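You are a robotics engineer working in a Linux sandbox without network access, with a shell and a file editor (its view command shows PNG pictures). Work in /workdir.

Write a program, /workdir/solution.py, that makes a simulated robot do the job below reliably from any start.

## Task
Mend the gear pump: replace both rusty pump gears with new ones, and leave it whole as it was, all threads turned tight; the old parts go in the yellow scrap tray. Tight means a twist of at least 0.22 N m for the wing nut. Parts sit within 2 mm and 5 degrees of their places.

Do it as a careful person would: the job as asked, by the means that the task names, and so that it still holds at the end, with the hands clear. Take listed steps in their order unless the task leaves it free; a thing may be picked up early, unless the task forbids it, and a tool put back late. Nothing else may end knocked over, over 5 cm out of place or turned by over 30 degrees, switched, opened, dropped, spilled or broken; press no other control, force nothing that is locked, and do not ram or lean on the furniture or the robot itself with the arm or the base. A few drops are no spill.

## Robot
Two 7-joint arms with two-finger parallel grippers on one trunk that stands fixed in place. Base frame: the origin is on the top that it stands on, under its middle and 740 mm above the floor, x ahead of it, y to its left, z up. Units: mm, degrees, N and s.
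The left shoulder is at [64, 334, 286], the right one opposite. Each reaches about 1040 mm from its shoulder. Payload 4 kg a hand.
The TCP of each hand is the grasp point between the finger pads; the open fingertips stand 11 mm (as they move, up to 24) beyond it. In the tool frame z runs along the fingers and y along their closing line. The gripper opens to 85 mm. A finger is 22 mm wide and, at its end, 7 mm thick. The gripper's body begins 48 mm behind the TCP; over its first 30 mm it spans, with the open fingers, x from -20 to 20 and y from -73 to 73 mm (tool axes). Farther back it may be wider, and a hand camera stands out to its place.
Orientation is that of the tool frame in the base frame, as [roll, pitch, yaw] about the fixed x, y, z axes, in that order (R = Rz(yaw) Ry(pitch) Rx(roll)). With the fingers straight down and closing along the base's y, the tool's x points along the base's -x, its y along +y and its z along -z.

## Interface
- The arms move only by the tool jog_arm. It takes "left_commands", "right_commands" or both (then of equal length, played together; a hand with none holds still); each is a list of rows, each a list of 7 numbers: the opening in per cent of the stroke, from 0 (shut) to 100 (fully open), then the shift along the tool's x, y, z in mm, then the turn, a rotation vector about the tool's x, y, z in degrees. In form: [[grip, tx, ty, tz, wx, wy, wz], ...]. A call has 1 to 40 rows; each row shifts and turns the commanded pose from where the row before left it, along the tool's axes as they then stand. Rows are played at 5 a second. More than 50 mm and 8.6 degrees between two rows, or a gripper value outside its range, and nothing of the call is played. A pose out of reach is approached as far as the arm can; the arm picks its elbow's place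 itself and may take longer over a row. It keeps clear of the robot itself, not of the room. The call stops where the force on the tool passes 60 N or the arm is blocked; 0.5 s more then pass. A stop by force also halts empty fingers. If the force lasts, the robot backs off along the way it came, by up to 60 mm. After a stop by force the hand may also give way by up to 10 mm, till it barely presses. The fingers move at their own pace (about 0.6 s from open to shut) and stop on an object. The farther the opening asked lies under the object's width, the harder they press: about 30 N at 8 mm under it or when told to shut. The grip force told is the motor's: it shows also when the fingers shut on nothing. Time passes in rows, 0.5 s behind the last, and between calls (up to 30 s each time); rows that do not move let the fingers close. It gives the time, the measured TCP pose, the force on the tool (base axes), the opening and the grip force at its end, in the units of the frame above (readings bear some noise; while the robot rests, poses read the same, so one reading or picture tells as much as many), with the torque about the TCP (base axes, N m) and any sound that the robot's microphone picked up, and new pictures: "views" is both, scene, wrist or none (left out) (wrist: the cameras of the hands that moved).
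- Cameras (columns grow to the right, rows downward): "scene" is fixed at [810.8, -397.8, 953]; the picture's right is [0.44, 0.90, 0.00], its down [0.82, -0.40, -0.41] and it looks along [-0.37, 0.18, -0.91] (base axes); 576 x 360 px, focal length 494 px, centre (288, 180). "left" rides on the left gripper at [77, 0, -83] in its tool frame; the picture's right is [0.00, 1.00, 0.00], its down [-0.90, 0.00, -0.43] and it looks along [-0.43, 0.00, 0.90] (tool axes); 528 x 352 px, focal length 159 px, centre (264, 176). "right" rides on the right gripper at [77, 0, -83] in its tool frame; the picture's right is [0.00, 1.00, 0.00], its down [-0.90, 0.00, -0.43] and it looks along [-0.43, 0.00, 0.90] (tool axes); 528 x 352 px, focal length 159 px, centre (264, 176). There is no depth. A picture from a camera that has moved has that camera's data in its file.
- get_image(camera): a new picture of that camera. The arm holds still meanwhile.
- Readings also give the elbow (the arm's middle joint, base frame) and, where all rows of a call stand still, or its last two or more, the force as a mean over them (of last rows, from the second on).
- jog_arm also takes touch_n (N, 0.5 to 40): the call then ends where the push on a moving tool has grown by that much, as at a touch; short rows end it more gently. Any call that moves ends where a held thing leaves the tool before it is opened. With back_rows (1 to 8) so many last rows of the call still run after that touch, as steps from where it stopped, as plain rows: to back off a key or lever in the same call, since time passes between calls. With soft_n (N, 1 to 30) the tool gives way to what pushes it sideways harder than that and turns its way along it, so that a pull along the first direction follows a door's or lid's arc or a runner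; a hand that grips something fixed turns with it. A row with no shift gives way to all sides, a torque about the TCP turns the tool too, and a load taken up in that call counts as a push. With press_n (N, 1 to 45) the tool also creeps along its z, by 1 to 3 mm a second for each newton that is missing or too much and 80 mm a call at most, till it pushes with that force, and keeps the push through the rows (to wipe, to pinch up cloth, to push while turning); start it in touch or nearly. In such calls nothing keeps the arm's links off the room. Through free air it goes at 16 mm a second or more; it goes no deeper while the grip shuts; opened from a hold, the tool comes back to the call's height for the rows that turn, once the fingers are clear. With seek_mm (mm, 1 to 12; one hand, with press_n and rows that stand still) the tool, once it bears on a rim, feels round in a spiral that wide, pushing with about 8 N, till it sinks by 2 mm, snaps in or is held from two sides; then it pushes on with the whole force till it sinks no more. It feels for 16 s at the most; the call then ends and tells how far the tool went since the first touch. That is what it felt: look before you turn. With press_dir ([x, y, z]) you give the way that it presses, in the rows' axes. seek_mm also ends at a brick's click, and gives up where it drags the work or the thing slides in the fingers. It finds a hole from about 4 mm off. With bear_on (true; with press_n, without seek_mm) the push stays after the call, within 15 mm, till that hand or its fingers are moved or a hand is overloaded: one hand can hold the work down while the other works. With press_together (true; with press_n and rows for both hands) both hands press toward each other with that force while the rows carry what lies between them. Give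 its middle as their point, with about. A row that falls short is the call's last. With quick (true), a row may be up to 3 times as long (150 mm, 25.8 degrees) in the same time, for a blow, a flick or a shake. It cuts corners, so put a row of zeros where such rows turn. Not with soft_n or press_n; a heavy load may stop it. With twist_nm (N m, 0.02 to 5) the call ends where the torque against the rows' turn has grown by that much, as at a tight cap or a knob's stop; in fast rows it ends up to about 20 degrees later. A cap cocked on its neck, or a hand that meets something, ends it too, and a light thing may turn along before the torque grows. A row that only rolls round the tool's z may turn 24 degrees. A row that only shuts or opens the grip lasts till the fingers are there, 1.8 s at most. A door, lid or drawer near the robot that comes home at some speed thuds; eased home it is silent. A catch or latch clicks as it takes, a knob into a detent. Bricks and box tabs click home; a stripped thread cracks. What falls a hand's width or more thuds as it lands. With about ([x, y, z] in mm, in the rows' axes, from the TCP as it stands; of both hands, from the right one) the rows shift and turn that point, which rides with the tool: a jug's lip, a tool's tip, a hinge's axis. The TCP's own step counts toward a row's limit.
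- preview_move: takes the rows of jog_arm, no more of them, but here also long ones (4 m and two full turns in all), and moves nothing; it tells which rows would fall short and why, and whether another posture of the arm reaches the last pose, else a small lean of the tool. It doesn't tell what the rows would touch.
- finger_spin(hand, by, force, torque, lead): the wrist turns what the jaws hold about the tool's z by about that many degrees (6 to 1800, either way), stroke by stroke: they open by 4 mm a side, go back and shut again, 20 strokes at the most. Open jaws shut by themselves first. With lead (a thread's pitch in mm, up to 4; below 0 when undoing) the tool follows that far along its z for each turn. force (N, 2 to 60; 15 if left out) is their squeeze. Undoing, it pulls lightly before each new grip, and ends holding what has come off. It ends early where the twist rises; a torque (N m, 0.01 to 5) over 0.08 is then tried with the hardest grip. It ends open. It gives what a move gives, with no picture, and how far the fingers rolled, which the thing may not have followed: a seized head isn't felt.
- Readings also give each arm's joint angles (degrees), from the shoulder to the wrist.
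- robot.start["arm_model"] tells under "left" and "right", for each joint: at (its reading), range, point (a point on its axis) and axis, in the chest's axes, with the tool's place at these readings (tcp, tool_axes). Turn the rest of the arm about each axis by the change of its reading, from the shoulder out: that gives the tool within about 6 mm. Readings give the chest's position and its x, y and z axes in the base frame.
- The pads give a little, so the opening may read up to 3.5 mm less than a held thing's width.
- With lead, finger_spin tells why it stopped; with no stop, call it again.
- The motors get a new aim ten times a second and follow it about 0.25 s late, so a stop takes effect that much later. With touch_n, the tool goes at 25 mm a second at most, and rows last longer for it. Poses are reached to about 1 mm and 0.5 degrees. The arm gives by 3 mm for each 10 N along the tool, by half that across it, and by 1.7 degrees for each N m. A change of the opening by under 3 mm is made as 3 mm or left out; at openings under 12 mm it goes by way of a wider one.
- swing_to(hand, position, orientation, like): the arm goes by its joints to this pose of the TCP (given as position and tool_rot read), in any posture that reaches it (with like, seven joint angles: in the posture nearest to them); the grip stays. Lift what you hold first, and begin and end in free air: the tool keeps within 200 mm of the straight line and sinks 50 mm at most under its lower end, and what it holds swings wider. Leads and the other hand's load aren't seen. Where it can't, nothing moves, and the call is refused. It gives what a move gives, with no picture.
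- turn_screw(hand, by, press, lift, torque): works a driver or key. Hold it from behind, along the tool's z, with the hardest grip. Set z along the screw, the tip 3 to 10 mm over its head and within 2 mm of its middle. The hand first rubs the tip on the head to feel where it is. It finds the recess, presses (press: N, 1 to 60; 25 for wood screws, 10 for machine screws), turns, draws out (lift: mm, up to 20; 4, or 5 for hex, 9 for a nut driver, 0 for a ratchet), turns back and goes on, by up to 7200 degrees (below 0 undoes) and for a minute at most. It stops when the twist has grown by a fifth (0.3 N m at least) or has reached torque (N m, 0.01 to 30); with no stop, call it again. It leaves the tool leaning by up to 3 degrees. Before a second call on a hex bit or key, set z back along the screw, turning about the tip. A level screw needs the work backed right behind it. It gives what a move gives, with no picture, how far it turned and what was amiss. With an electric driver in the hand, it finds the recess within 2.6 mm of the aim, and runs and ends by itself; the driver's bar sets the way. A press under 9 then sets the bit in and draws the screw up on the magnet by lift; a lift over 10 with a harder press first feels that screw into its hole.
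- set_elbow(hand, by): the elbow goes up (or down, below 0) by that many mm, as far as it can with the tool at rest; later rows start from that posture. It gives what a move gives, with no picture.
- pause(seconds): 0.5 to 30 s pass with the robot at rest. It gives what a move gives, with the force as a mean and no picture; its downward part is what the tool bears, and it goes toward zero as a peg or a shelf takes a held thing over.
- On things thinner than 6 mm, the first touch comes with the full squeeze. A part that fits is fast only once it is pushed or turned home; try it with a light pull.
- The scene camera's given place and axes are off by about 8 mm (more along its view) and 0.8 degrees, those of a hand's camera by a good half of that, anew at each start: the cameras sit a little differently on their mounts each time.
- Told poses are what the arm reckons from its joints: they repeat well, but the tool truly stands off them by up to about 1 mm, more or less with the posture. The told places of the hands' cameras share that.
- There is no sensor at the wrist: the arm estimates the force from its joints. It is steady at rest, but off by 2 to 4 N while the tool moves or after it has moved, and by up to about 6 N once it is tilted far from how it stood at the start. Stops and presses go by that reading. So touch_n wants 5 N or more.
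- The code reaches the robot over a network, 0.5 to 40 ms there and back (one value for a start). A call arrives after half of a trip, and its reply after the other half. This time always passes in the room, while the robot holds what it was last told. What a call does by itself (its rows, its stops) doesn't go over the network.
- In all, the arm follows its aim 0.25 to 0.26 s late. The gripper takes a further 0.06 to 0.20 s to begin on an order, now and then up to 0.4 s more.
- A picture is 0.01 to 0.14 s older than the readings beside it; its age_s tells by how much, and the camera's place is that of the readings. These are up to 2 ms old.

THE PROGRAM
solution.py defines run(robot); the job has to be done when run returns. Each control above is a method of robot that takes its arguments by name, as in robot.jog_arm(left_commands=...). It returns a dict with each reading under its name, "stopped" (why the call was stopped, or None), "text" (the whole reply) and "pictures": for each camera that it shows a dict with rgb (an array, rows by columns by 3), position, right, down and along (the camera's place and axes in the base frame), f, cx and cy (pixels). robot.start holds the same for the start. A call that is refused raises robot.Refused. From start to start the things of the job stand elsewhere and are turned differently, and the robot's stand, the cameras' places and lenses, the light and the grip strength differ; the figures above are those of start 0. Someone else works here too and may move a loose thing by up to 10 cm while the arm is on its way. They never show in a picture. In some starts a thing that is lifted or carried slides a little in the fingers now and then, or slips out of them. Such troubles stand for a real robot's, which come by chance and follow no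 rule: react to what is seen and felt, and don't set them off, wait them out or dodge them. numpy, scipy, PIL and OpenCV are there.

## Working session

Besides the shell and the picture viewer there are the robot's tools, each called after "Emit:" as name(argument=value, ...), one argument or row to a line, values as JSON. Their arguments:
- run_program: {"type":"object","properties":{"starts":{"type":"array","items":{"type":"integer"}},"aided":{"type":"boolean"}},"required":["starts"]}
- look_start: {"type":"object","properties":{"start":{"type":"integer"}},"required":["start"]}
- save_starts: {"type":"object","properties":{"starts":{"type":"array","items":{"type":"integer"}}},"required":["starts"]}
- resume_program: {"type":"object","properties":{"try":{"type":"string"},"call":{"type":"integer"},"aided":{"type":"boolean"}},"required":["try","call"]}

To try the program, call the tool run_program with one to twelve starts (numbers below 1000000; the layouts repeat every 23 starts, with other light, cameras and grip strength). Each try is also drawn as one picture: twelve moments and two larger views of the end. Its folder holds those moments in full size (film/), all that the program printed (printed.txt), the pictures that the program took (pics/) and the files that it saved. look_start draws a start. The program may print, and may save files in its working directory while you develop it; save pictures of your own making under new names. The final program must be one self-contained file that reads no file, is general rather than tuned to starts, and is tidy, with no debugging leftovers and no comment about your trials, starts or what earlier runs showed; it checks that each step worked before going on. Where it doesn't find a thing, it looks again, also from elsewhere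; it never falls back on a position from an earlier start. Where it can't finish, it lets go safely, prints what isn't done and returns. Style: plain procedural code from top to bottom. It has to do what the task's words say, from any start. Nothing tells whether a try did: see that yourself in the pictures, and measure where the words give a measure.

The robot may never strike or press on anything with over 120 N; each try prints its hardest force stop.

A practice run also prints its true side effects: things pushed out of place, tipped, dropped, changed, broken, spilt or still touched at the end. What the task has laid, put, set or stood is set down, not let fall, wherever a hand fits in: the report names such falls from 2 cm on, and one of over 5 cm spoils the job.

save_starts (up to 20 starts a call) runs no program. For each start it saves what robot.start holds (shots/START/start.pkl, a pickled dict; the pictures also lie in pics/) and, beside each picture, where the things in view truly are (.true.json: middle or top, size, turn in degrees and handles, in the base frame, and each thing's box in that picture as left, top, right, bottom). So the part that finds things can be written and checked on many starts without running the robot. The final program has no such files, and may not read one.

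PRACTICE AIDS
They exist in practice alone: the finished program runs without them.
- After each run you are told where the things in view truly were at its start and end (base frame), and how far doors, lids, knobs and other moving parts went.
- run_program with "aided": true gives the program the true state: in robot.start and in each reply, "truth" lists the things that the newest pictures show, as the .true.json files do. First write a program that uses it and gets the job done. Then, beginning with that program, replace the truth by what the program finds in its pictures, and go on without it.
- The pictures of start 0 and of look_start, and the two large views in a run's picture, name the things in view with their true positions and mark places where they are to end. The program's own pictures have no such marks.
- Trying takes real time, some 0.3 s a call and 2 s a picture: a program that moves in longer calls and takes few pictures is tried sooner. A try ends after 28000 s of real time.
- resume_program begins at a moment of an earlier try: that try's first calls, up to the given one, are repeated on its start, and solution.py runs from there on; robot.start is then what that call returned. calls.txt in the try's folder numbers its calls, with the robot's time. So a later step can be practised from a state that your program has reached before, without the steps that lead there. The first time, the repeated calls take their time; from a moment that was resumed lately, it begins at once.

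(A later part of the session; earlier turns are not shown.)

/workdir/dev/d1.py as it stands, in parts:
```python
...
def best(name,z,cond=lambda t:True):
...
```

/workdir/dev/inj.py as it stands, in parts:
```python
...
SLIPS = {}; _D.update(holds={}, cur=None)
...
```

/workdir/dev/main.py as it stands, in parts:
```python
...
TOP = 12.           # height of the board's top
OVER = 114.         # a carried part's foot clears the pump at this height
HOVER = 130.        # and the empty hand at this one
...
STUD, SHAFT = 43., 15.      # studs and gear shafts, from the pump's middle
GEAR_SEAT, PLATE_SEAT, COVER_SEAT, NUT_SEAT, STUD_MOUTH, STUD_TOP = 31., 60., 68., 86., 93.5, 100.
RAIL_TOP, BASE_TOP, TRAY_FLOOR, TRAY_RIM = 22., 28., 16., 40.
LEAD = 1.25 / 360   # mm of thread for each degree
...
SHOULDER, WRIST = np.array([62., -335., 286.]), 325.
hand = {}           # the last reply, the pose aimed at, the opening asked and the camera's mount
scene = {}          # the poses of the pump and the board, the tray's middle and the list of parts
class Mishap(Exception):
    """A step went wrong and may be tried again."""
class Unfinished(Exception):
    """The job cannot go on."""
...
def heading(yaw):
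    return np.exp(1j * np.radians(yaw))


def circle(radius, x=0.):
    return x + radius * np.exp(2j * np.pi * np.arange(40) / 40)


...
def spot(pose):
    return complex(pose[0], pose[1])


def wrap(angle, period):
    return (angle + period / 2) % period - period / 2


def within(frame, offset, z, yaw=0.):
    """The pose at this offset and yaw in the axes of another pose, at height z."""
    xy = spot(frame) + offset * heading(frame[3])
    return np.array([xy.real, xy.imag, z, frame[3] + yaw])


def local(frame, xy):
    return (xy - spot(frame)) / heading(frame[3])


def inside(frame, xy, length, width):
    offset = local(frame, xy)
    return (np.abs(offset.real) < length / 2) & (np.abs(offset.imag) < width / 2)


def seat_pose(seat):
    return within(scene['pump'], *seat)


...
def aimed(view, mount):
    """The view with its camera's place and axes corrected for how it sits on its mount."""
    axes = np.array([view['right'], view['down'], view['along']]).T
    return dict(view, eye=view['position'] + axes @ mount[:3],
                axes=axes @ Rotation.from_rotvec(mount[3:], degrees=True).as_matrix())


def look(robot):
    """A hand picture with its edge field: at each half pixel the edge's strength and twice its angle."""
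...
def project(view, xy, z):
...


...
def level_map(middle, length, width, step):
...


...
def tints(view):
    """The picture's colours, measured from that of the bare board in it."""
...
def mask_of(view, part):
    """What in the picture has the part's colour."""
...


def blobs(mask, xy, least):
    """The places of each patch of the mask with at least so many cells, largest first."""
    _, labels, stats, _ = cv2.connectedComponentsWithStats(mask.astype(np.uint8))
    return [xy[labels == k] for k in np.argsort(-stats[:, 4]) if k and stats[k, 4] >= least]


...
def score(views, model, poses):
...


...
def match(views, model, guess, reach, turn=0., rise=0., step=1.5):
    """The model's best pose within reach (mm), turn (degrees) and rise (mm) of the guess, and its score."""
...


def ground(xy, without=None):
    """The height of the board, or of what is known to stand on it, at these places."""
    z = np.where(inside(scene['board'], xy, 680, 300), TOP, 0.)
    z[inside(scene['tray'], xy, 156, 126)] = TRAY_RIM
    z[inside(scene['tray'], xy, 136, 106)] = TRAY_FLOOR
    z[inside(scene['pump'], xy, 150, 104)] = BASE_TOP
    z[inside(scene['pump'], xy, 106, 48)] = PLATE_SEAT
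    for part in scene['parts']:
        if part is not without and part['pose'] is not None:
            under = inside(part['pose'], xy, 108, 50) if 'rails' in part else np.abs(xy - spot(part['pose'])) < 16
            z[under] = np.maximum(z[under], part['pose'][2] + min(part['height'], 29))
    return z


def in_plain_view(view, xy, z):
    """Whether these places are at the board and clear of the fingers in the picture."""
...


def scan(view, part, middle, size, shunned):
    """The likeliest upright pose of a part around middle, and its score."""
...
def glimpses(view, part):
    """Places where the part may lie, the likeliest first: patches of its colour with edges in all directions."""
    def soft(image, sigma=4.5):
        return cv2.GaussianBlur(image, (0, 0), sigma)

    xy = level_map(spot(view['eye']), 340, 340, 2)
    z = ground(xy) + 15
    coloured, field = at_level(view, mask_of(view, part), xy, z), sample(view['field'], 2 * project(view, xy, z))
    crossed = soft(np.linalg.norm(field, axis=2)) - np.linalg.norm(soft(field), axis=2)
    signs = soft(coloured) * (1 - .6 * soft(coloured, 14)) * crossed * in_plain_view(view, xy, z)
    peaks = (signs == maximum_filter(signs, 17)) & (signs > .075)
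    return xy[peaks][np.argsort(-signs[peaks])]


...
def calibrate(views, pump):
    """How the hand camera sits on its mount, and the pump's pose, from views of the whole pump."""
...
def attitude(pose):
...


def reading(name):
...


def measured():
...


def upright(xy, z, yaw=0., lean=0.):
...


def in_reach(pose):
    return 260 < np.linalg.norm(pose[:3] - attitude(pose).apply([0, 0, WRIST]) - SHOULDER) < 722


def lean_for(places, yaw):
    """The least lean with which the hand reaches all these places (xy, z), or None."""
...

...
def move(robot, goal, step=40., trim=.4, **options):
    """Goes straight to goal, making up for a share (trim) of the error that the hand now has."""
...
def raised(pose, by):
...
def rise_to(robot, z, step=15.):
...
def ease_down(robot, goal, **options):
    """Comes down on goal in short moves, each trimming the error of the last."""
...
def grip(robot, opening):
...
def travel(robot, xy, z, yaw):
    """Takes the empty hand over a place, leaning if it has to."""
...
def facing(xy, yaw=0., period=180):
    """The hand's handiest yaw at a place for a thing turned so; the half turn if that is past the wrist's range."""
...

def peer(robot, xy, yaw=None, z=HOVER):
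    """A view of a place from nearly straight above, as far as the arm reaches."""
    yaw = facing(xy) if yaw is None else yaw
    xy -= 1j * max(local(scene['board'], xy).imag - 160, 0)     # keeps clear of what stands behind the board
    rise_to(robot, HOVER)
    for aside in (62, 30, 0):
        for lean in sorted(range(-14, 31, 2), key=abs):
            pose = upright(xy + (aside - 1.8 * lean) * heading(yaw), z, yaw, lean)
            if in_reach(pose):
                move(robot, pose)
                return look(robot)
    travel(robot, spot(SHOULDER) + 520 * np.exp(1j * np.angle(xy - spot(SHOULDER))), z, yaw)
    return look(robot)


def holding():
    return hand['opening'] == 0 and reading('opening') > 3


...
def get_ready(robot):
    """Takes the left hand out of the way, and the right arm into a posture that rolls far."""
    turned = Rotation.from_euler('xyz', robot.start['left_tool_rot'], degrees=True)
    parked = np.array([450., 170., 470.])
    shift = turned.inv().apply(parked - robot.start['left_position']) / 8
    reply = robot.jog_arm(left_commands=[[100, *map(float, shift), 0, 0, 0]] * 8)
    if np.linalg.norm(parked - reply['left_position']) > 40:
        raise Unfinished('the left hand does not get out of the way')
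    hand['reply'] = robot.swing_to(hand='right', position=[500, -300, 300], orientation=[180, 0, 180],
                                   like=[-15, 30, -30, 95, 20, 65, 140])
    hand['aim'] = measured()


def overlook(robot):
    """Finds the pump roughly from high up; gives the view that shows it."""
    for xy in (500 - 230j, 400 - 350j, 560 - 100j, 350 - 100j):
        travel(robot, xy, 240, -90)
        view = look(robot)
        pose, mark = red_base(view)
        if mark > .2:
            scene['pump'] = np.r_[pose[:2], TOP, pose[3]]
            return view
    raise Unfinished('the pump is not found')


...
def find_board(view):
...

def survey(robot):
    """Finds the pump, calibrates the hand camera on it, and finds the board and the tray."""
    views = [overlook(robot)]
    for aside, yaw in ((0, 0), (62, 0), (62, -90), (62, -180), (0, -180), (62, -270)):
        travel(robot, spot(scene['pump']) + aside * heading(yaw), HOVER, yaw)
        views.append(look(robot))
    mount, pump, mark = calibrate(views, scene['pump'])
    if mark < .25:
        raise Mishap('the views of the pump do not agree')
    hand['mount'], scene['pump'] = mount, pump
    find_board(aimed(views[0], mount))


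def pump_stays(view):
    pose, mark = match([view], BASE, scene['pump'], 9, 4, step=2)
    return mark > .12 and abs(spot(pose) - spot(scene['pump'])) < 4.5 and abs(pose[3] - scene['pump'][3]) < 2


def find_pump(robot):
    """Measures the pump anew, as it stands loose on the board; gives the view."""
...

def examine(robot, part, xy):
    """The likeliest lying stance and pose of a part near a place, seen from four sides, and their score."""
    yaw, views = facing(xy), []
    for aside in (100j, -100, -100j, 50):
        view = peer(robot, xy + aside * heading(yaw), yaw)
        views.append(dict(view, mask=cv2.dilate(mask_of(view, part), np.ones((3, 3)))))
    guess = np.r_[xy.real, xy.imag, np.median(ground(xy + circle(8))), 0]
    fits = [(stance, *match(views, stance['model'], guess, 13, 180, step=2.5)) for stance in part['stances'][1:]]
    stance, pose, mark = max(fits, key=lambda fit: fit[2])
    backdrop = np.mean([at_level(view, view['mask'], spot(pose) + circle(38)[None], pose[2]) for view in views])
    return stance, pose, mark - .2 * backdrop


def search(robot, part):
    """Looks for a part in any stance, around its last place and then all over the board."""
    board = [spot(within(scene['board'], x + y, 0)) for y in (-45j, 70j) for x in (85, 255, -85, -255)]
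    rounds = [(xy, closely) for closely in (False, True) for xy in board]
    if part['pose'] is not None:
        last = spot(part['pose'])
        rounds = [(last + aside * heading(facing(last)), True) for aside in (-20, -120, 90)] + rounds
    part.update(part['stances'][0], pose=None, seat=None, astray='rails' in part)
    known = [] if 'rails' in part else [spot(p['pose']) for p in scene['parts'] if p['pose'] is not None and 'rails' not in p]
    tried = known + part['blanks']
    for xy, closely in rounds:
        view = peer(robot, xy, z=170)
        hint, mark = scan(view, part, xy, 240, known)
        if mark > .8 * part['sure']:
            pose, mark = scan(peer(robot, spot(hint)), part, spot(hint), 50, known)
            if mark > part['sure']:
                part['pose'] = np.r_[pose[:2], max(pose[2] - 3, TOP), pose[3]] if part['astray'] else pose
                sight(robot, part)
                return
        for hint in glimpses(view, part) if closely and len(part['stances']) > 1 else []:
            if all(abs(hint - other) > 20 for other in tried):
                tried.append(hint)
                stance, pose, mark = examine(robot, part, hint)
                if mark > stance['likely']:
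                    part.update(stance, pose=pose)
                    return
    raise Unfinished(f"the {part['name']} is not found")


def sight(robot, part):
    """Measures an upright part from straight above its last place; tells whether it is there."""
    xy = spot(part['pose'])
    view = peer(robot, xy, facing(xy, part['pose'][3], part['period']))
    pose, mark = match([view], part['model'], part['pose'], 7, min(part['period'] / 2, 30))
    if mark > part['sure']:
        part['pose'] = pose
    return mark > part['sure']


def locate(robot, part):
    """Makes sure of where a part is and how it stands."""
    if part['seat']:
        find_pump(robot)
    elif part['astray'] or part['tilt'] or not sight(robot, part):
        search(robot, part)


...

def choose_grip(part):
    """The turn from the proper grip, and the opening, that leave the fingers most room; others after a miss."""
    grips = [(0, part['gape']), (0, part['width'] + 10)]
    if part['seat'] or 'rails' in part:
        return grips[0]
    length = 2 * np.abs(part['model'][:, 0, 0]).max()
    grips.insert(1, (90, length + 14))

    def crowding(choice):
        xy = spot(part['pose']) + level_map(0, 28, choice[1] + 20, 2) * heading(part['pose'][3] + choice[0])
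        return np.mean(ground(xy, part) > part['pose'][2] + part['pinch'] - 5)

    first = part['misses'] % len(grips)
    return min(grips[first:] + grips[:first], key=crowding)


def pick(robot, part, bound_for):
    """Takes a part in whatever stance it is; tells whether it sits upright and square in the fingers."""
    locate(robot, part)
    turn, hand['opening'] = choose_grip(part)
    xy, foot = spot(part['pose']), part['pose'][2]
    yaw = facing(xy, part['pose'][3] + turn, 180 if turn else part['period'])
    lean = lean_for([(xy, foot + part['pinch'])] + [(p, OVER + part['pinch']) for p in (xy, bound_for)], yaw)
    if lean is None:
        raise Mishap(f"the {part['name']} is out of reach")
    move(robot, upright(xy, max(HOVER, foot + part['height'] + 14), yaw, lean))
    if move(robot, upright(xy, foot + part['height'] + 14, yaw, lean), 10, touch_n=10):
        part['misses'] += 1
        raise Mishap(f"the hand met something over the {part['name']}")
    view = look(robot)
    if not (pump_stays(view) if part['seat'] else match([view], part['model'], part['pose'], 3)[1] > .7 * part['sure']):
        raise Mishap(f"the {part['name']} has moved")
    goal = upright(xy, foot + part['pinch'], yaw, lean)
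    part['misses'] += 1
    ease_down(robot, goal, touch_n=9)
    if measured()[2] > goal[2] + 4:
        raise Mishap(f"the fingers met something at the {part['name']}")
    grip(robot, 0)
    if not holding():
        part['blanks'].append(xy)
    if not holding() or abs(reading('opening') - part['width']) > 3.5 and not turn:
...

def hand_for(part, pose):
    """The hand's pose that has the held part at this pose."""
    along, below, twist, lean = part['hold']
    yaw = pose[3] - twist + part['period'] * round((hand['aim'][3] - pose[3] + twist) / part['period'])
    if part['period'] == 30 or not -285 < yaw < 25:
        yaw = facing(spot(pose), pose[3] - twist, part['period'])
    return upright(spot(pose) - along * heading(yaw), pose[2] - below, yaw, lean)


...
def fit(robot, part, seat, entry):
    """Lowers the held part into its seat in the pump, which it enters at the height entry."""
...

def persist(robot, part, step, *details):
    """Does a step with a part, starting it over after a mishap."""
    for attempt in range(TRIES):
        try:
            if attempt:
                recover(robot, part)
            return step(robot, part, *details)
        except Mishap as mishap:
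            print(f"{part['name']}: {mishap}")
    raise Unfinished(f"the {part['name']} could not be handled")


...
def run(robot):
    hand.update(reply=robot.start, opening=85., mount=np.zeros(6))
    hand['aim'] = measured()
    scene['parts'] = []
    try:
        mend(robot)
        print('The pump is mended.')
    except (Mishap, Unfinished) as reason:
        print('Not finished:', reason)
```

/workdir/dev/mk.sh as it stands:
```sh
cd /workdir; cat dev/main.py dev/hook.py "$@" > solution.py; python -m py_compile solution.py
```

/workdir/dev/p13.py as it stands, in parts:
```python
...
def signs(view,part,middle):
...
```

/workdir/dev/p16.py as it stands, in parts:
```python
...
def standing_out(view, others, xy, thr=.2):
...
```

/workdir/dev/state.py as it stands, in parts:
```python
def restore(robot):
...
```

```bash
cd /workdir && cp dev/main.py dev/main_v3.py && python - <<'E'
s=open('dev/main.py').read()
def rep(a,b):
    global s
    assert s.count(a)==1,(s.count(a),a)
    s=s.replace(a,b)
rep('''def blobs(mask, xy, least):''','''def standing_out(view, others, xy):
    """What in the picture does not lie flat on the board or the table around xy, as other views tell."""
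    def corners(of, z):
        return project(of, xy + 50 * 1j ** np.arange(4), z).view(float).reshape(4, 2).astype(np.float32)

    def gap(other, z):
        warp = cv2.getPerspectiveTransform(corners(other, z), corners(view, z))
        change = tints(view) - cv2.warpPerspective(tints(other), warp, view['rgb'].shape[1::-1])
        return cv2.GaussianBlur(np.abs(cv2.GaussianBlur(change, (0, 0), 1.5)) @ np.float32([2, 2, .7]), (0, 0), 2)

    gaps = [np.median([gap(other, z) for other in others if other is not view], axis=0) for z in (0, TOP)]
    return np.clip(5 * np.minimum(*gaps) - .7, 0, 1)


def blobs(mask, xy, least):''')
rep('''    signs = soft(coloured) * (1 - .6 * soft(coloured, 14)) * crossed * in_plain_view(view, xy, z)
    peaks = (signs == maximum_filter(signs, 17)) & (signs > .075)
    return xy[peaks][np.argsort(-signs[peaks])]''','''    signs = soft(coloured) * (1 - .6 * soft(coloured, 14)) * crossed * in_plain_view(view, xy, z)
    peaks = (signs == maximum_filter(signs, 17)) & (signs > .075)
    return xy[peaks][np.argsort(inside(scene['pump'], xy[peaks], 130, 90) - signs[peaks])]''')
rep('''    return 260 < np.linalg.norm(pose[:3] - attitude(pose).apply([0, 0, WRIST]) - SHOULDER) < 722''',
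'''    return pose[0] > 165 and 260 < np.linalg.norm(pose[:3] - attitude(pose).apply([0, 0, WRIST]) - SHOULDER) < 722''')
i=s.index('def peer('); j=s.index('def holding')
s=s[:i]+'''def peer(robot, xy, yaw=None, z=HOVER):
    """A view of a place from nearly straight above, or from as near to that as the arm reaches."""
    yaw = facing(xy) if yaw is None else yaw
    xy -= 1j * max(local(scene['board'], xy).imag - 160, 0)     # keeps clear of what stands behind the board
    poses = (upright(xy + share * (spot(scene['board']) - xy) + (aside - 1.8 * lean) * heading(yaw), z, yaw, lean)
             for share in np.linspace(0, 1, 11) for aside in (62, 30, 0) for lean in sorted(range(-14, 31, 2), key=abs))
    rise_to(robot, HOVER)
    move(robot, next(filter(in_reach, poses)))
    return look(robot)


'''+s[j:]
i=s.index('    hand[\'reply\'] = robot.swing_to'); j=s.index('def overlook')
s=s[:i]+'''    for position in ([500, -300, 300], [460, -400, 340], [560, -380, 380]):
        try:
            hand['reply'] = robot.swing_to(hand='right', position=position, orientation=[180, 0, 180],
                                           like=[-15, 30, -30, 95, 20, 65, 140])
            hand['aim'] = measured()
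            return
        except robot.Refused as refusal:
            print('swing refused:', refusal)
    raise Unfinished('the right arm does not get into its posture')


'''+s[j:]
i=s.index('def survey'); j=s.index('def pump_stays')
s=s[:i]+'''def survey(robot):
    """Finds the pump, calibrates the hand camera on it, and finds the board and the tray."""
    for turn in (0, 15, 8):
        try:
            views = [overlook(robot)]
            for aside, yaw in ((0, 0), (62, 0), (62, -90), (62, -180), (0, -180), (62, -270)):
                travel(robot, spot(scene['pump']) + aside * heading(yaw + turn), HOVER, yaw + turn)
                views.append(look(robot))
            mount, pump, mark = calibrate(views, scene['pump'])
            if mark < .25:
                raise Mishap('the views of the pump do not agree')
            hand['mount'], scene['pump'] = mount, pump
            return find_board(aimed(views[0], mount))
        except Mishap as mishap:
            print('survey:', mishap)
    raise Unfinished('the pump, its board and the tray could not be measured')


'''+s[j:]
i=s.index('def examine'); j=s.index('def sight')
s=s[:i]+'''def examine(robot, part, xy):
    """The likeliest lying stance and pose of a part near a place, seen from four sides, and their score."""
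    yaw = facing(xy)
    views = [peer(robot, xy + aside * heading(yaw), yaw) for aside in (100j, -100, -100j, 50)]
    views = [dict(view, mask=cv2.dilate(mask_of(view, part) * standing_out(view, views, xy), np.ones((3, 3)))) for view in views]
    fits = [(stance, *match(views, stance['model'], np.r_[xy.real, xy.imag, z, 0], 20, 180, step=3))
            for stance in part['stances'][1:] for z in np.unique(ground(xy + circle(16)))]
    return max(fits, key=lambda fit: fit[2])


def search(robot, part):
    """Looks for a part in any stance, around its last place and then all over the board."""
    board = [spot(within(scene['board'], x + y, 0)) for y in (-45j, 70j) for x in (85, 255, -85, -215)]
    rounds = [(xy, closely) for closely in (False, True) for xy in board]
    if part['pose'] is not None:
        part['lost at'] = spot(part['pose'])
    if 'lost at' in part:
        rounds = [(part['lost at'] + aside * heading(facing(part['lost at'])), True) for aside in (-20, -120, 90)] + rounds
    part.update(part['stances'][0], pose=None, seat=None, astray='rails' in part)
    known = [] if 'rails' in part else [spot(p['pose']) for p in scene['parts'] if p['pose'] is not None and 'rails' not in p]
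    tried = known + part['blanks']
    for xy, closely in rounds:
        view = peer(robot, xy, z=170)
        hint, mark = scan(view, part, xy, 240, known + part['blanks'][1:])
        if mark > .8 * part['sure']:
            pose, mark = scan(peer(robot, spot(hint)), part, spot(hint), 50, known)
            if mark > part['sure']:
                part['pose'] = np.r_[pose[:2], max(pose[2] - 3, TOP), pose[3]] if part['astray'] else pose
                sight(robot, part)
                return
        for hint in glimpses(view, part) if closely and len(part['stances']) > 1 else []:
            if all(abs(hint - other) > 20 for other in tried):
                tried.append(hint)
                stance, pose, mark = examine(robot, part, hint)
                if mark > stance['likely'] and all(abs(spot(pose) - other) > 12 for other in known):
                    part.update(stance, pose=pose)
                    return
    raise Unfinished(f"the {part['name']} is not found")


'''+s[j:]
rep("    elif part['astray'] or part['tilt'] or not sight(robot, part):","    elif part['pose'] is None or part['astray'] or part['tilt'] or not sight(robot, part):")
rep('''def persist(robot, part, step, *details):''','''def let_go(robot):
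    """Sets down whatever the hand still holds, and takes the hand clear."""
    if holding():
        move(robot, raised(hand['aim'], 5 - hand['aim'][2]), 3, 0, touch_n=8)
    grip(robot, min(reading('opening') + 17, 85))
    rise_to(robot, 200, 10)


def persist(robot, part, step, *details):''')
rep('''    except (Mishap, Unfinished) as reason:
        print('Not finished:', reason)
''','''    except (Mishap, Unfinished, robot.Refused) as reason:
        print(f"The pump is not mended, as {reason}. In their seats:", [part['name'] for part in scene['parts'] if part['seat']])
        try:
            let_go(robot)
        except (Mishap, robot.Refused) as trouble:
            print('The hand is not clear:', trouble)
''')
open('dev/main.py','w').write(s)
E
sh dev/mk.sh dev/inj.py dev/state.py dev/x3.py dev/few.py; cat dev/few.py
```

```text
TRIES = 3
```

Emit:
resume_program(
  try="018_start4",
  call=321,
  aided=true,
)

```text
start 4: the program ran to its end; ended at 826 s after 227 calls; force stops 0; side effects: none; picture: runs/022_start4/film.png
truly, at the start (base frame, mm): new pump gear middle [345.0, -181.0, 37.0], turned 4.0 degrees; new pump gear middle [715.0, -335.0, 37.0], turned -7.0 degrees; bronze wear plate middle [475.0, -183.0, 64.0], turned 0.0 degrees; red pump cover middle [475.0, -183.0, 79.0], turned 0.0 degrees; wing nut middle [432.0, -183.0, 97.0], turned 0.0 degrees; wing nut middle [518.0, -183.0, 97.0], turned 0.0 degrees; scrap top [690.0, -140.0, 16.0], turned 0.0 degrees; gear pump leaflet middle [428.0, 103.0, 133.0], turned -6.0 degrees; red pump body middle [475.0, -183.0, 56.0], turned 0.0 degrees; gear pump job board middle [475.0, -195.0, 11.0], turned 0.0 degrees
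truly, at the end (base frame, mm): new pump gear middle [490.0, -184.0, 56.0], turned -135.0 degrees; new pump gear middle [460.0, -184.0, 56.0], turned -89.0 degrees; bronze wear plate middle [475.0, -184.0, 64.0], turned 0.0 degrees; red pump cover middle [411.0, -137.0, 41.0], turned 61.0 degrees; wing nut middle [411.0, -78.0, 23.0], turned -13.0 degrees; wing nut middle [542.0, -79.0, 23.0], turned 11.0 degrees; rusty pump gear middle [647.0, -151.0, 41.0], turned 1.0 degrees; rusty pump gear middle [692.0, -171.0, 41.0], turned 15.0 degrees; scrap top [690.0, -140.0, 16.0], turned 0.0 degrees; red pump body middle [475.0, -184.0, 56.0], turned 0.0 degrees; gear pump job board middle [475.0, -195.0, 11.0], turned 0.0 degrees; gear pump leaflet middle [428.0, 103.0, 133.0], turned -6.0 degrees; yellow scrap tray middle [690.0, -140.0, 26.0], turned 0.0 degrees
new gear: the held thing left the tool
wear plate: the held thing left the tool
cover: the held thing left the tool
cover: the hand met something over the cover
cover: the hand met something over the cover
The pump is not mended, as the cover could not be handled. In their seats: ['wear plate', 'new gear', 'new gear']
t 826.5
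```

```bash
cd /workdir; cut -c1-200 runs/022_start4/log.txt | grep -vE "body [OS]"
```

```text
 505.8 == put_in new gear
 509.9 s002 sight gear  [ 715.8 -336.    12.    22.2] 0.70 err 0.8 -1.0 0.0 -0.8 
 514.4 s003 pick gear  [ 715.8 -335.1   12.    22.2] 0.61 err 0.8 -0.1 0.0 -0.8 
 523.1   jog carry-move [544.8, -234.9, 171.1] [-1.6, -1.0, -0.1] -0.11 0.0 ['heard: thud']
 523.1 SLIP new gear [544.8, -234.9, 171.1]
 526.0 !! recover new gear [ 544.8 -234.9  155.1 -182.5   -0.1   -0. ] 0.0
 531.4 s005 scan gear  [ 498.8 -200.9   60.    15.8] 0.17 err 21.8 -121.9 48.0 -14.2 
 538.8 s009 EXAMINE (471-326j) 90 [ 453.6 -343.    12.    16. ] -0.21 ([585.0, -311.0, 29.0], 90)
 548.8 s013 EXAMINE (507-326j) 90 [ 493.5 -313.9   12.   -90.6] -0.24 ([585.0, -311.0, 29.0], 90)
 558.9 s017 EXAMINE (577-306j) 90 [ 580.8 -310.4   12.   167.5] 0.17 ([585.0, -311.0, 29.0], 90)
 558.9 FOUND new gear 90 [ 580.8 -310.4   12.   167.5] ('new pump gear', [585.0, -311.0, 29.0], 90, [12.0, 47.0])
 565.9 s018 pick gear 90 [ 579.3 -310.1   12.   167.5] 0.21 err -5.7 0.9 0.0 -1.5 tilt 90 
 598.6 s020 sight gear  [ 477.8 -291.2   12.    13.4] 0.14 err 0.8 2.8 0.0 -14.6 
 599.6 s021 scan gear  [ 477.8 -295.    12.    27.6] 0.68 err 0.8 -1.0 0.0 -0.4 
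 600.8 s022 scan gear  [ 477.5 -295.1   12.    -2.2] 0.63 err 0.5 -1.1 0.0 -0.2 
 601.6 s023 sight gear  [ 477.5 -295.1   12.    -2.2] 0.64 err 0.5 -1.1 0.0 -0.2 
 601.6 FOUND new gear 0 [ 477.5 -295.1   12.    -2.2] ('new pump gear', [477.0, -294.0, 37.0], 0, [12.0, 61.0])
 605.3 s024 pick gear  [ 477.3 -294.5   12.    -2.2] 0.62 err 0.3 -0.5 0.0 -0.2 
 615.2 s025 check_hold gear  [ 461.  -184.   114.4 -180. ] 0.14 err 1.0 -1.0 0.4 -0.0 tilt 1 
 615.2 hold 0.41 0.14
 624.8 LOWER new gear off [ 0.  -0.6  0.1] then [-0.3 -0.4] short -0.1 hold [  0.3 -40.2   0.1   0. ] F [-0.3 -0.7  0.4]
 629.5 s026 fit gear  [ 460.7 -184.2   31.    -0.3] 0.65 err 0.7 -0.2 0.0 -0.3 
 629.5 == put_in new gear
 632.4 s028 sight gear  [477.6 -79.2  12.    0. ] 0.63 err 0.6 -0.2 0.0 0.0 
 637.7 s029 pick gear  [477.2 -78.7  12.    0. ] 0.62 err 0.2 0.3 0.0 0.0 
 647.7 s030 check_hold gear  [ 490.6 -184.1  115.4 -194.5] 0.17 err 0.6 -0.1 1.4 -0.5 
 647.7 hold 1.36 0.17
 657.5 LOWER new gear off [ 0.3  0.8 -0.2] then [0.2 0. ] short 0.1 hold [ -0.2 -40.7   0.1   0. ] F [-0.3 -1.5 -0.9]
 662.4 s031 fit gear  [ 490.7 -183.8   31.    14.2] 0.77 err 0.7 -0.8 0.0 -0.8 
 662.4 == put_in wear plate
 668.7 s033 sight plate  [ 311.2 -203.1   22.    -0. ] 0.68 err 0.2 -0.1 0.0 -0.0 
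 674.3 s034 pick plate  [ 311.5 -203.4   22.    -0. ] 0.53 err 0.5 -0.4 0.0 -0.0 
 682.6 SLIP wear plate [381.9, -195.5, 134.7]
 685.0 !! recover wear plate [ 381.9 -195.5  118.7   -0.3    0.1    0. ] 0.0
 694.4 s036 scan plate  [ 368.2 -196.8   20.4    0.4] 0.76 err 0.2 0.2 1.4 -0.6 tilt 7 2.1s
 702.1 s037 scan plate  [ 369.6 -197.2   26.1    0. ] 0.74 err 1.6 -0.2 7.1 -1.0 tilt 7 
 703.1 s038 sight plate  [ 369.4 -197.1   23.1    0.3] 0.69 err 1.4 -0.1 4.1 -0.7 tilt 7 
 703.1 FOUND wear plate 0 [ 369.4 -197.1   23.1    0.3] ('bronze wear plate', [368.0, -197.0, 30.0], 7, [19.0, 41.0])
 708.6 s039 pick plate  [ 368.8 -197.8   23.1    0.3] 0.41 err 0.8 -0.8 4.1 -0.7 tilt 7 
 724.9 LOWER wear plate off [-0.2 -0.3  0.3] then [-0.2 -0.3] short 0.51 hold [ 0.7 -4.1 -0.2  0. ] F [-0.6 -0.7 -2.9]
 730.4 s040 sight plate  [ 310.8 -203.9   22.    -0. ] 0.69 err 0.8 0.1 0.0 -0.0 
 735.9 s041 pick plate  [ 310.5 -204.2   22.    -0. ] 0.52 err 0.5 -0.2 0.0 -0.0 
 746.6 s042 check_hold plate  [ 476.2 -184.3  114.3    0.1] 0.48 err 1.2 -0.3 1.3 0.1 tilt 1 
 746.6 hold 0.33 0.48
 755.3 LOWER wear plate off [ 0.2 -0.3  0.1] then [-0.2 -0.1] short 0.3 hold [ 0.3 -4.6  0.3  0. ] F [-0.7 -1.1 -3.1]
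 764.6 s043 fit plate  [ 475.7 -183.8   60.    -0.8] 0.56 err 0.7 0.2 0.0 -0.8 
 764.6 == put_in cover
 771.0 s045 sight cover  [ 312.7 -119.    22.    -0.9] 0.56 err 0.7 0.0 0.0 -0.9 
 775.5 s046 pick cover  [ 312.9 -118.6   22.    -0.9] 0.56 err 0.9 0.4 0.0 -0.9 
 785.2 SLIP cover [436.2, -168.0, 137.4]
 788.0 !! recover cover [ 436.2 -167.9  121.4   -0.4   -0.1    0.2] 0.0
 797.8 s048 scan cover  [ 410.7 -136.6   27.6   60. ] 0.51 err -0.3 0.4 -2.4 -1.0 
 799.2 s049 scan cover  [ 411.4 -137.4   29.3   61.1] 0.61 err 0.4 -0.4 -0.7 0.1 
 801.7 s050 sight cover  [ 411.5 -137.2   26.3   61.1] 0.53 err 0.5 -0.2 -3.7 0.1 
 801.7 FOUND cover 0 [ 411.5 -137.2   26.3   61.1] ('red pump cover', [411.0, -137.0, 41.0], 0, [30.0, 51.0])
 806.4 !! recover cover [ 412.1 -137.2   68.3 -119.1    0.1    0.6] 70.0
 811.7 s052 scan cover  [ 411.  -137.2   28.4   60.6] 0.59 err -0.0 -0.2 -1.6 -0.4 
 813.0 s053 scan cover  [ 411.3 -137.7   29.9   61.2] 0.61 err 0.3 -0.7 -0.1 0.2 
 815.7 s054 sight cover  [ 411.4 -137.3   26.9   61. ] 0.55 err 0.4 -0.3 -3.1 -0.0 
 815.7 FOUND cover 0 [ 411.4 -137.3   26.9   61. ] ('red pump cover', [411.0, -137.0, 41.0], 0, [30.0, 51.0])
```

View /workdir/runs/022_start4/film.png

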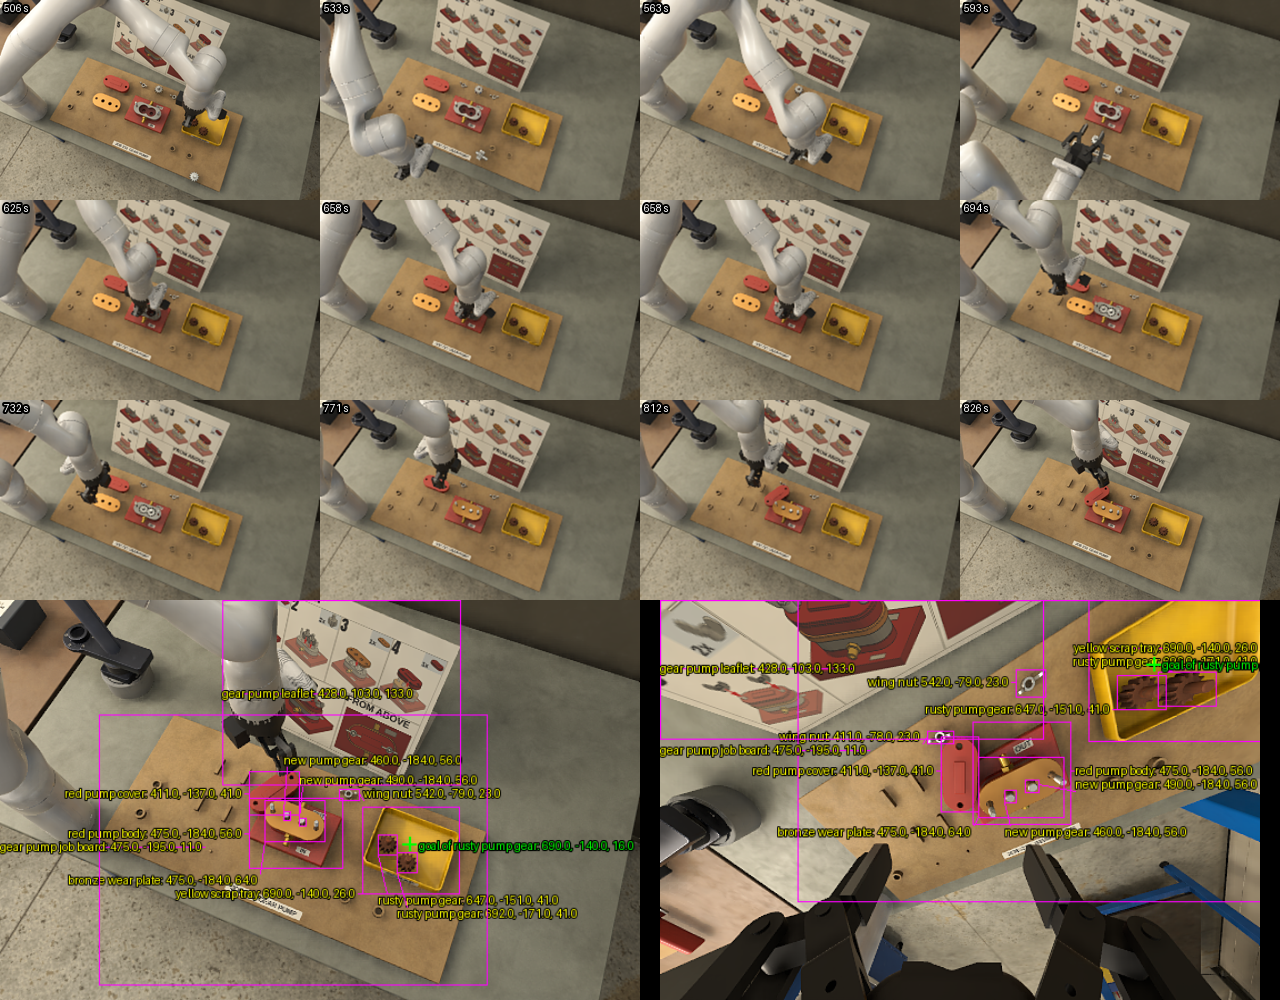

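```bash
cd /workdir && python - <<'E'
s=open('dev/main.py').read()
def rep(a,b):
    global s
    assert s.count(a)==1,(s.count(a),a)
    s=s.replace(a,b)
i=s.index('def choose_grip'); j=s.index('def hand_for')
s=s[:i]+'''def choose_grip(part):
    """The turn and the shift from the proper grip, and the opening, that leave the fingers most room.
    Each miss brings the next best."""
    def crowding(choice):
        turn, shift, opening = choice
        xy = spot(part['pose']) + level_map(shift, 30, opening + 26, 2) * heading(part['pose'][3] + turn)
        return np.maximum(ground(xy, part) - (part['pose'][2] + part['pinch'] - 5), 0).mean()

    if part['seat'] or 'rails' in part and not part['astray']:
        return 0, 0, part['gape']
    if 'rails' in part:
        grips = [(0, shift, opening) for opening in (part['gape'], part['width'] + 9) for shift in (0, 27, -27)]
    else:
        grips = [(0, 0, part['gape']), (90, 0, 2 * np.abs(part['model'][:, 0, 0]).max() + 14), (0, 0, part['width'] + 10)]
    return sorted(grips, key=crowding)[part['misses'] % len(grips)]


def pick(robot, part, bound_for):
    """Takes a part in whatever stance it is; tells whether it sits upright and square in the fingers."""
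    locate(robot, part)
    turn, shift, hand['opening'] = choose_grip(part)
    xy, foot = spot(within(part['pose'], shift, 0)), part['pose'][2]
    yaw = facing(xy, part['pose'][3] + turn, 180 if turn else part['period'])
    lean = lean_for([(xy, foot + part['pinch'])] + [(p, OVER + part['pinch']) for p in (xy, bound_for)], yaw)
    if lean is None:
        raise Mishap(f"the {part['name']} is out of reach")
    move(robot, upright(xy, max(HOVER, foot + part['height'] + 14), yaw, lean))
    if move(robot, upright(xy, foot + part['height'] + 14, yaw, lean), 10, touch_n=10):
        part['misses'] += 1
        raise Mishap(f"the hand met something over the {part['name']}")
    view = look(robot)
    if not (pump_stays(view) if part['seat'] else match([view], part['model'], part['pose'], 3, 0, 4)[1] > .7 * part['sure']):
        raise Mishap(f"the {part['name']} has moved")
    goal = upright(xy, foot + part['pinch'], yaw, lean)
    part['misses'] += 1
    ease_down(robot, goal, touch_n=9)
    if measured()[2] > goal[2] + 4:
        raise Mishap(f"the fingers met something at the {part['name']}")
    grip(robot, 0)
    if not holding():
        part['blanks'].append(xy)
    if not holding() or abs(reading('opening') - part['width']) > 3.5 and not turn:
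        raise Mishap(f"the {part['name']} is not gripped well")
    here = measured()
    twist = wrap(part['pose'][3] - here[3], part['period'])
    part.update(hold=np.array([local(here, spot(part['pose'])).real, foot - here[2], twist, lean]), misses=0, blanks=[])
    return not part['tilt'] and not part['astray'] and abs(twist) < 45


'''+s[j:]
rep("""    z[inside(scene['pump'], xy, 106, 48)] = PLATE_SEAT
""","""    z[inside(scene['pump'], xy, 14, 90)] = PORT_TOP
    z[inside(scene['pump'], xy, 106, 48)] = PLATE_SEAT
""")
rep("RAIL_TOP, BASE_TOP, TRAY_FLOOR, TRAY_RIM = 22., 28., 16., 40.","RAIL_TOP, BASE_TOP, PORT_TOP, TRAY_FLOOR, TRAY_RIM = 22., 28., 50., 16., 40.")
open('dev/main.py','w').write(s)
E
cat > dev/x4.py <<'E'

SLIPS.update({('wing nut', 1): ('xy', 70), ('wing nut', 2): None})
def mend(robot):
    P = restore(robot); nuts, (cover, plate), rusty, fresh = P[:2], P[2:4], P[4:6], P[6:]
    scene['pump'] = np.array([475.8, -184.2, 12, -.2])
    for p, seat in ((fresh[0], (-SHAFT, GEAR_SEAT, 0)), (fresh[1], (SHAFT, GEAR_SEAT, 15)), (plate, (0, PLATE_SEAT, 0))): p.update(seat=seat, pose=seat_pose(seat))
    cover.update(astray=True, pose=np.array([411., -137, 26, 61])); hand['opening'] = 70
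    persist(robot, cover, put_in, (0, COVER_SEAT, 0), STUD_TOP)
    persist(robot, nuts[0], put_in, (-STUD, STUD_MOUTH, 0), STUD_TOP)
    SLIPS[('wing nut', _D['holds']['wing nut'] + 1)] = ('xy', 95)
    persist(robot, nuts[1], put_in, (STUD, STUD_MOUTH, 0), STUD_TOP)
E
sh dev/mk.sh dev/inj.py dev/state.py dev/x4.py dev/few.py; tail -5 runs/022_start4/calls.txt | cut -c1-200
```

```text
544 815.7 s get_image
545 817.5 s jog_arm
546 821.1 s jog_arm
547 822.4 s jog_arm
548 826.5 s jog_arm
```

Emit:
resume_program(
  try="022_start4",
  call=544,
  aided=true,
)

```text
start 4: the program ran to its end; ended at 1083 s after 208 calls; force stops 0; side effects: none; picture: runs/023_start4/film.png
truly, at the start (base frame, mm): new pump gear middle [345.0, -181.0, 37.0], turned 4.0 degrees; new pump gear middle [715.0, -335.0, 37.0], turned -7.0 degrees; bronze wear plate middle [475.0, -183.0, 64.0], turned 0.0 degrees; red pump cover middle [475.0, -183.0, 79.0], turned 0.0 degrees; wing nut middle [432.0, -183.0, 97.0], turned 0.0 degrees; wing nut middle [518.0, -183.0, 97.0], turned 0.0 degrees; scrap top [690.0, -140.0, 16.0], turned 0.0 degrees; gear pump leaflet middle [428.0, 103.0, 133.0], turned -6.0 degrees; red pump body middle [475.0, -183.0, 56.0], turned 0.0 degrees; gear pump job board middle [475.0, -195.0, 11.0], turned 0.0 degrees
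truly, at the end (base frame, mm): new pump gear middle [490.0, -183.0, 56.0], turned -135.0 degrees; bronze wear plate middle [475.0, -184.0, 64.0], turned 0.0 degrees; red pump cover middle [475.0, -183.0, 79.0], turned 1.0 degrees; wing nut middle [432.0, -184.0, 105.0], turned 2.0 degrees; wing nut middle [518.0, -183.0, 105.0], turned -180.0 degrees; rusty pump gear middle [647.0, -151.0, 41.0], turned 1.0 degrees; rusty pump gear middle [692.0, -171.0, 41.0], turned 15.0 degrees; scrap top [690.0, -140.0, 16.0], turned 0.0 degrees; red pump body middle [475.0, -184.0, 56.0], turned 0.0 degrees; gear pump job board middle [475.0, -195.0, 11.0], turned 0.0 degrees; gear pump leaflet middle [428.0, 103.0, 133.0], turned -6.0 degrees; yellow scrap tray middle [690.0, -140.0, 26.0], turned 0.0 degrees
wing nut: the held thing left the tool
wing nut: the wing nut is not gripped well
wing nut: the held thing left the tool
The pump is mended.
t 1083.3
```

```bash
cd /workdir; cut -c1-170 runs/023_start4/log.txt | grep -vE "body [OS]"
```

```text
 815.7 == put_in cover
 819.2 s002 scan cover  [ 411.1 -137.2   28.    60.8] 0.60 err 0.1 -0.2 -2.0 -0.2 
 820.4 s003 scan cover  [ 410.9 -137.6   29.9   61.1] 0.61 err -0.1 -0.6 -0.1 0.1 
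 823.0 s004 sight cover  [ 411.2 -137.2   26.9   60.9] 0.54 err 0.2 -0.2 -3.1 -0.1 
 823.0 FOUND cover 0 [ 411.2 -137.2   26.9   60.9] ('red pump cover', [411.0, -137.0, 41.0], 0, [30.0, 51.0])
 827.5 s005 pick cover  [ 410.5 -137.4   29.4   60.9] 0.62 err -0.5 -0.4 -0.6 -0.1 
 845.6 LOWER cover off [ 0.1 -0.4 -0.2] then [ 0.4 -0.2] short -3.11 hold [27.1 -8.5 -0.1  0. ] F [-1.4 -1.8 -2.8]
 855.5 s006 sight cover  [ 312.  -119.4   22.    -1.1] 0.56 err 1.0 0.6 0.0 -0.1 
 860.0 s007 pick cover  [ 312.5 -119.3   22.2   -1.1] 0.54 err 1.5 0.7 0.2 -0.1 
 870.9 s008 check_hold cover  [ 476.4 -184.4  113.5   -0.1] 0.54 err 0.4 -0.4 1.5 -0.1 tilt 1 
 870.9 hold 0.61 0.54
 879.2 LOWER cover off [ 0.4 -0.1  0.4] then [-0.3  0.4] short 0.3 hold [ 0.3 -8.5  0.1  0. ] F [-0.9 -0.3 -1.8]
 888.3 s009 fit cover  [ 476.2 -183.4   68.    -1.2] 0.44 err 1.2 -0.4 0.0 -2.2 
 888.3 == put_in wing nut
 890.6 s011 sight wing  [411.8 -78.7  12.  -13.1] 0.66 err 0.8 -0.7 0.0 -0.1 
 895.4 s012 pick wing  [409.7 -77.8   9.8 -13.1] 0.63 err -1.3 0.2 -2.2 -0.1 
 903.7 SLIP wing nut [432.8, -182.9, 140.2]
 906.0 !! recover wing nut [ 432.8 -182.9  124.2 -180.3    0.    -0.1] 0.0
 910.4 s014 scan wing  [ 431.4 -171.8   89.    -0.9] 0.62 err 1.4 -0.8 3.0 0.1 
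 911.7 s015 scan wing  [ 430.2 -171.5   89.   179.2] 0.62 err 0.2 -0.5 3.0 0.2 
 912.5 s016 sight wing  [ 430.2 -171.7   89.   179.2] 0.62 err 0.2 -0.7 3.0 0.2 
 912.5 FOUND wing nut 0 [ 430.2 -171.7   89.   179.2] ('wing nut', [430.0, -171.0, 97.0], 0, [86.0, 108.0])
 914.2 s017 pick wing  [ 430.2 -171.3   86.7  179.2] 0.64 err 0.2 -0.3 0.7 0.2 
 923.7 !! recover wing nut [ 430.1 -176.4   98.8 -181.    -0.1    0.6] 22.8
 928.3 s019 scan wing  [ 419.2 -171.8   28.    -0.9] 0.50 err -9.8 1.2 -58.0 -0.9 
 929.7 s020 scan wing  [ 429.7 -173.    89.    -0.9] 0.66 err 0.7 0.0 3.0 -0.9 
 930.5 s021 sight wing  [ 430.2 -172.7   89.    -0.7] 0.62 err 1.2 0.3 3.0 -0.7 
 930.5 FOUND wing nut 0 [ 430.2 -172.7   89.    -0.7] ('wing nut', [429.0, -173.0, 97.0], 0, [86.0, 108.0])
 934.5 s022 pick wing  [ 429.3 -171.6   87.6   -0.7] 0.53 err 0.3 1.4 1.6 -0.7 
 950.6 LOWER wing nut off [-0.9 -0.3 -0. ] then [-0.6 -0.5] short 2.6 hold [  0.2 -10.1  90.    0. ] F [-1.3 -1.6 -0.7]
 958.3 s024 sight wing  [476.6 -78.9  12.   -0.8] 0.62 err 0.6 0.1 0.0 -0.8 
 963.1 s025 pick wing  [476.2 -78.1  12.7  -0.8] 0.66 err 0.2 0.9 0.7 -0.8 
 973.1 s026 check_hold wing  [ 432.9 -184.9  114.8 -180. ] 0.52 err 0.9 0.1 0.8 -1.0 
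 973.1 hold 1.28 0.52
 978.3 LOWER wing nut off [ 0.3 -0.2 -0. ] then [-0.2  0. ] short 0.1 hold [ 0.5 -9.6  0.3  0. ] F [-0.8 -1.1  0.2]
 982.6 s027 fit wing  [ 432.3 -183.9   93.5    1.7] 0.57 err 0.3 0.1 -0.5 -0.3 
 982.6 == put_in wing nut
 985.5 s029 sight wing  [542.7 -78.9  12.   11.2] 0.69 err 0.7 -0.9 0.0 0.2 
 991.2 s030 pick wing  [542.7 -78.4  12.6  11.2] 0.65 err 0.7 -0.4 0.6 0.2 
1000.1 SLIP wing nut [513.6, -204.3, 140.5]
1002.7 !! recover wing nut [ 513.5 -204.3  124.5 -182.7   -0.2    0.1] 0.0
1007.5 s032 scan wing  [ 525.7 -326.7   12.    22.2] 0.32 err -11.3 -48.7 5.0 -37.8 tilt 118 
1009.2 s033 scan wing  [ 500.1 -331.6   12.     5.4] 0.30 err -36.9 -53.6 5.0 -54.6 tilt 118 
1015.8 s037 EXAMINE (536-278j) 118 [ 540.4 -280.6   12.   150.8] 0.29 ([537.0, -278.0, 19.0], 118)
1015.8 FOUND wing nut 118 [ 540.4 -280.6   12.   150.8] ('wing nut', [537.0, -278.0, 19.0], 118, [7.0, 31.0])
1022.3 s038 pick wing 118 [ 537.9 -279.     8.   150.8] 0.38 err 0.9 -1.0 1.0 -89.2 tilt 118 
1057.2 s040 sight wing  [ 476.9 -292.    12.    12. ] 0.63 err -0.1 0.0 0.0 0.0 
1062.1 s041 pick wing  [ 475.4 -292.    10.7   12. ] 0.66 err -1.6 0.0 -1.3 0.0 
1073.2 s042 check_hold wing  [ 519.  -184.6  115.2 -180.3] 0.60 err 1.0 -0.6 1.2 -0.3 
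1073.2 hold 0.85 0.6
1078.8 LOWER wing nut off [-0.1  0.1  0.1] then [-0.2 -0. ] short 0.6 hold [-0.3 -9.7 -0.1  0. ] F [-0.8 -2.   0.8]
1083.3 s043 fit wing  [ 518.4 -183.8   93.5    0.1] 0.59 err 0.4 -0.8 -0.5 0.1 
```

```bash
cd /workdir && sh dev/mk.sh && cp dev/main.py dev/main_v4.py
```

```text
(no output)
```

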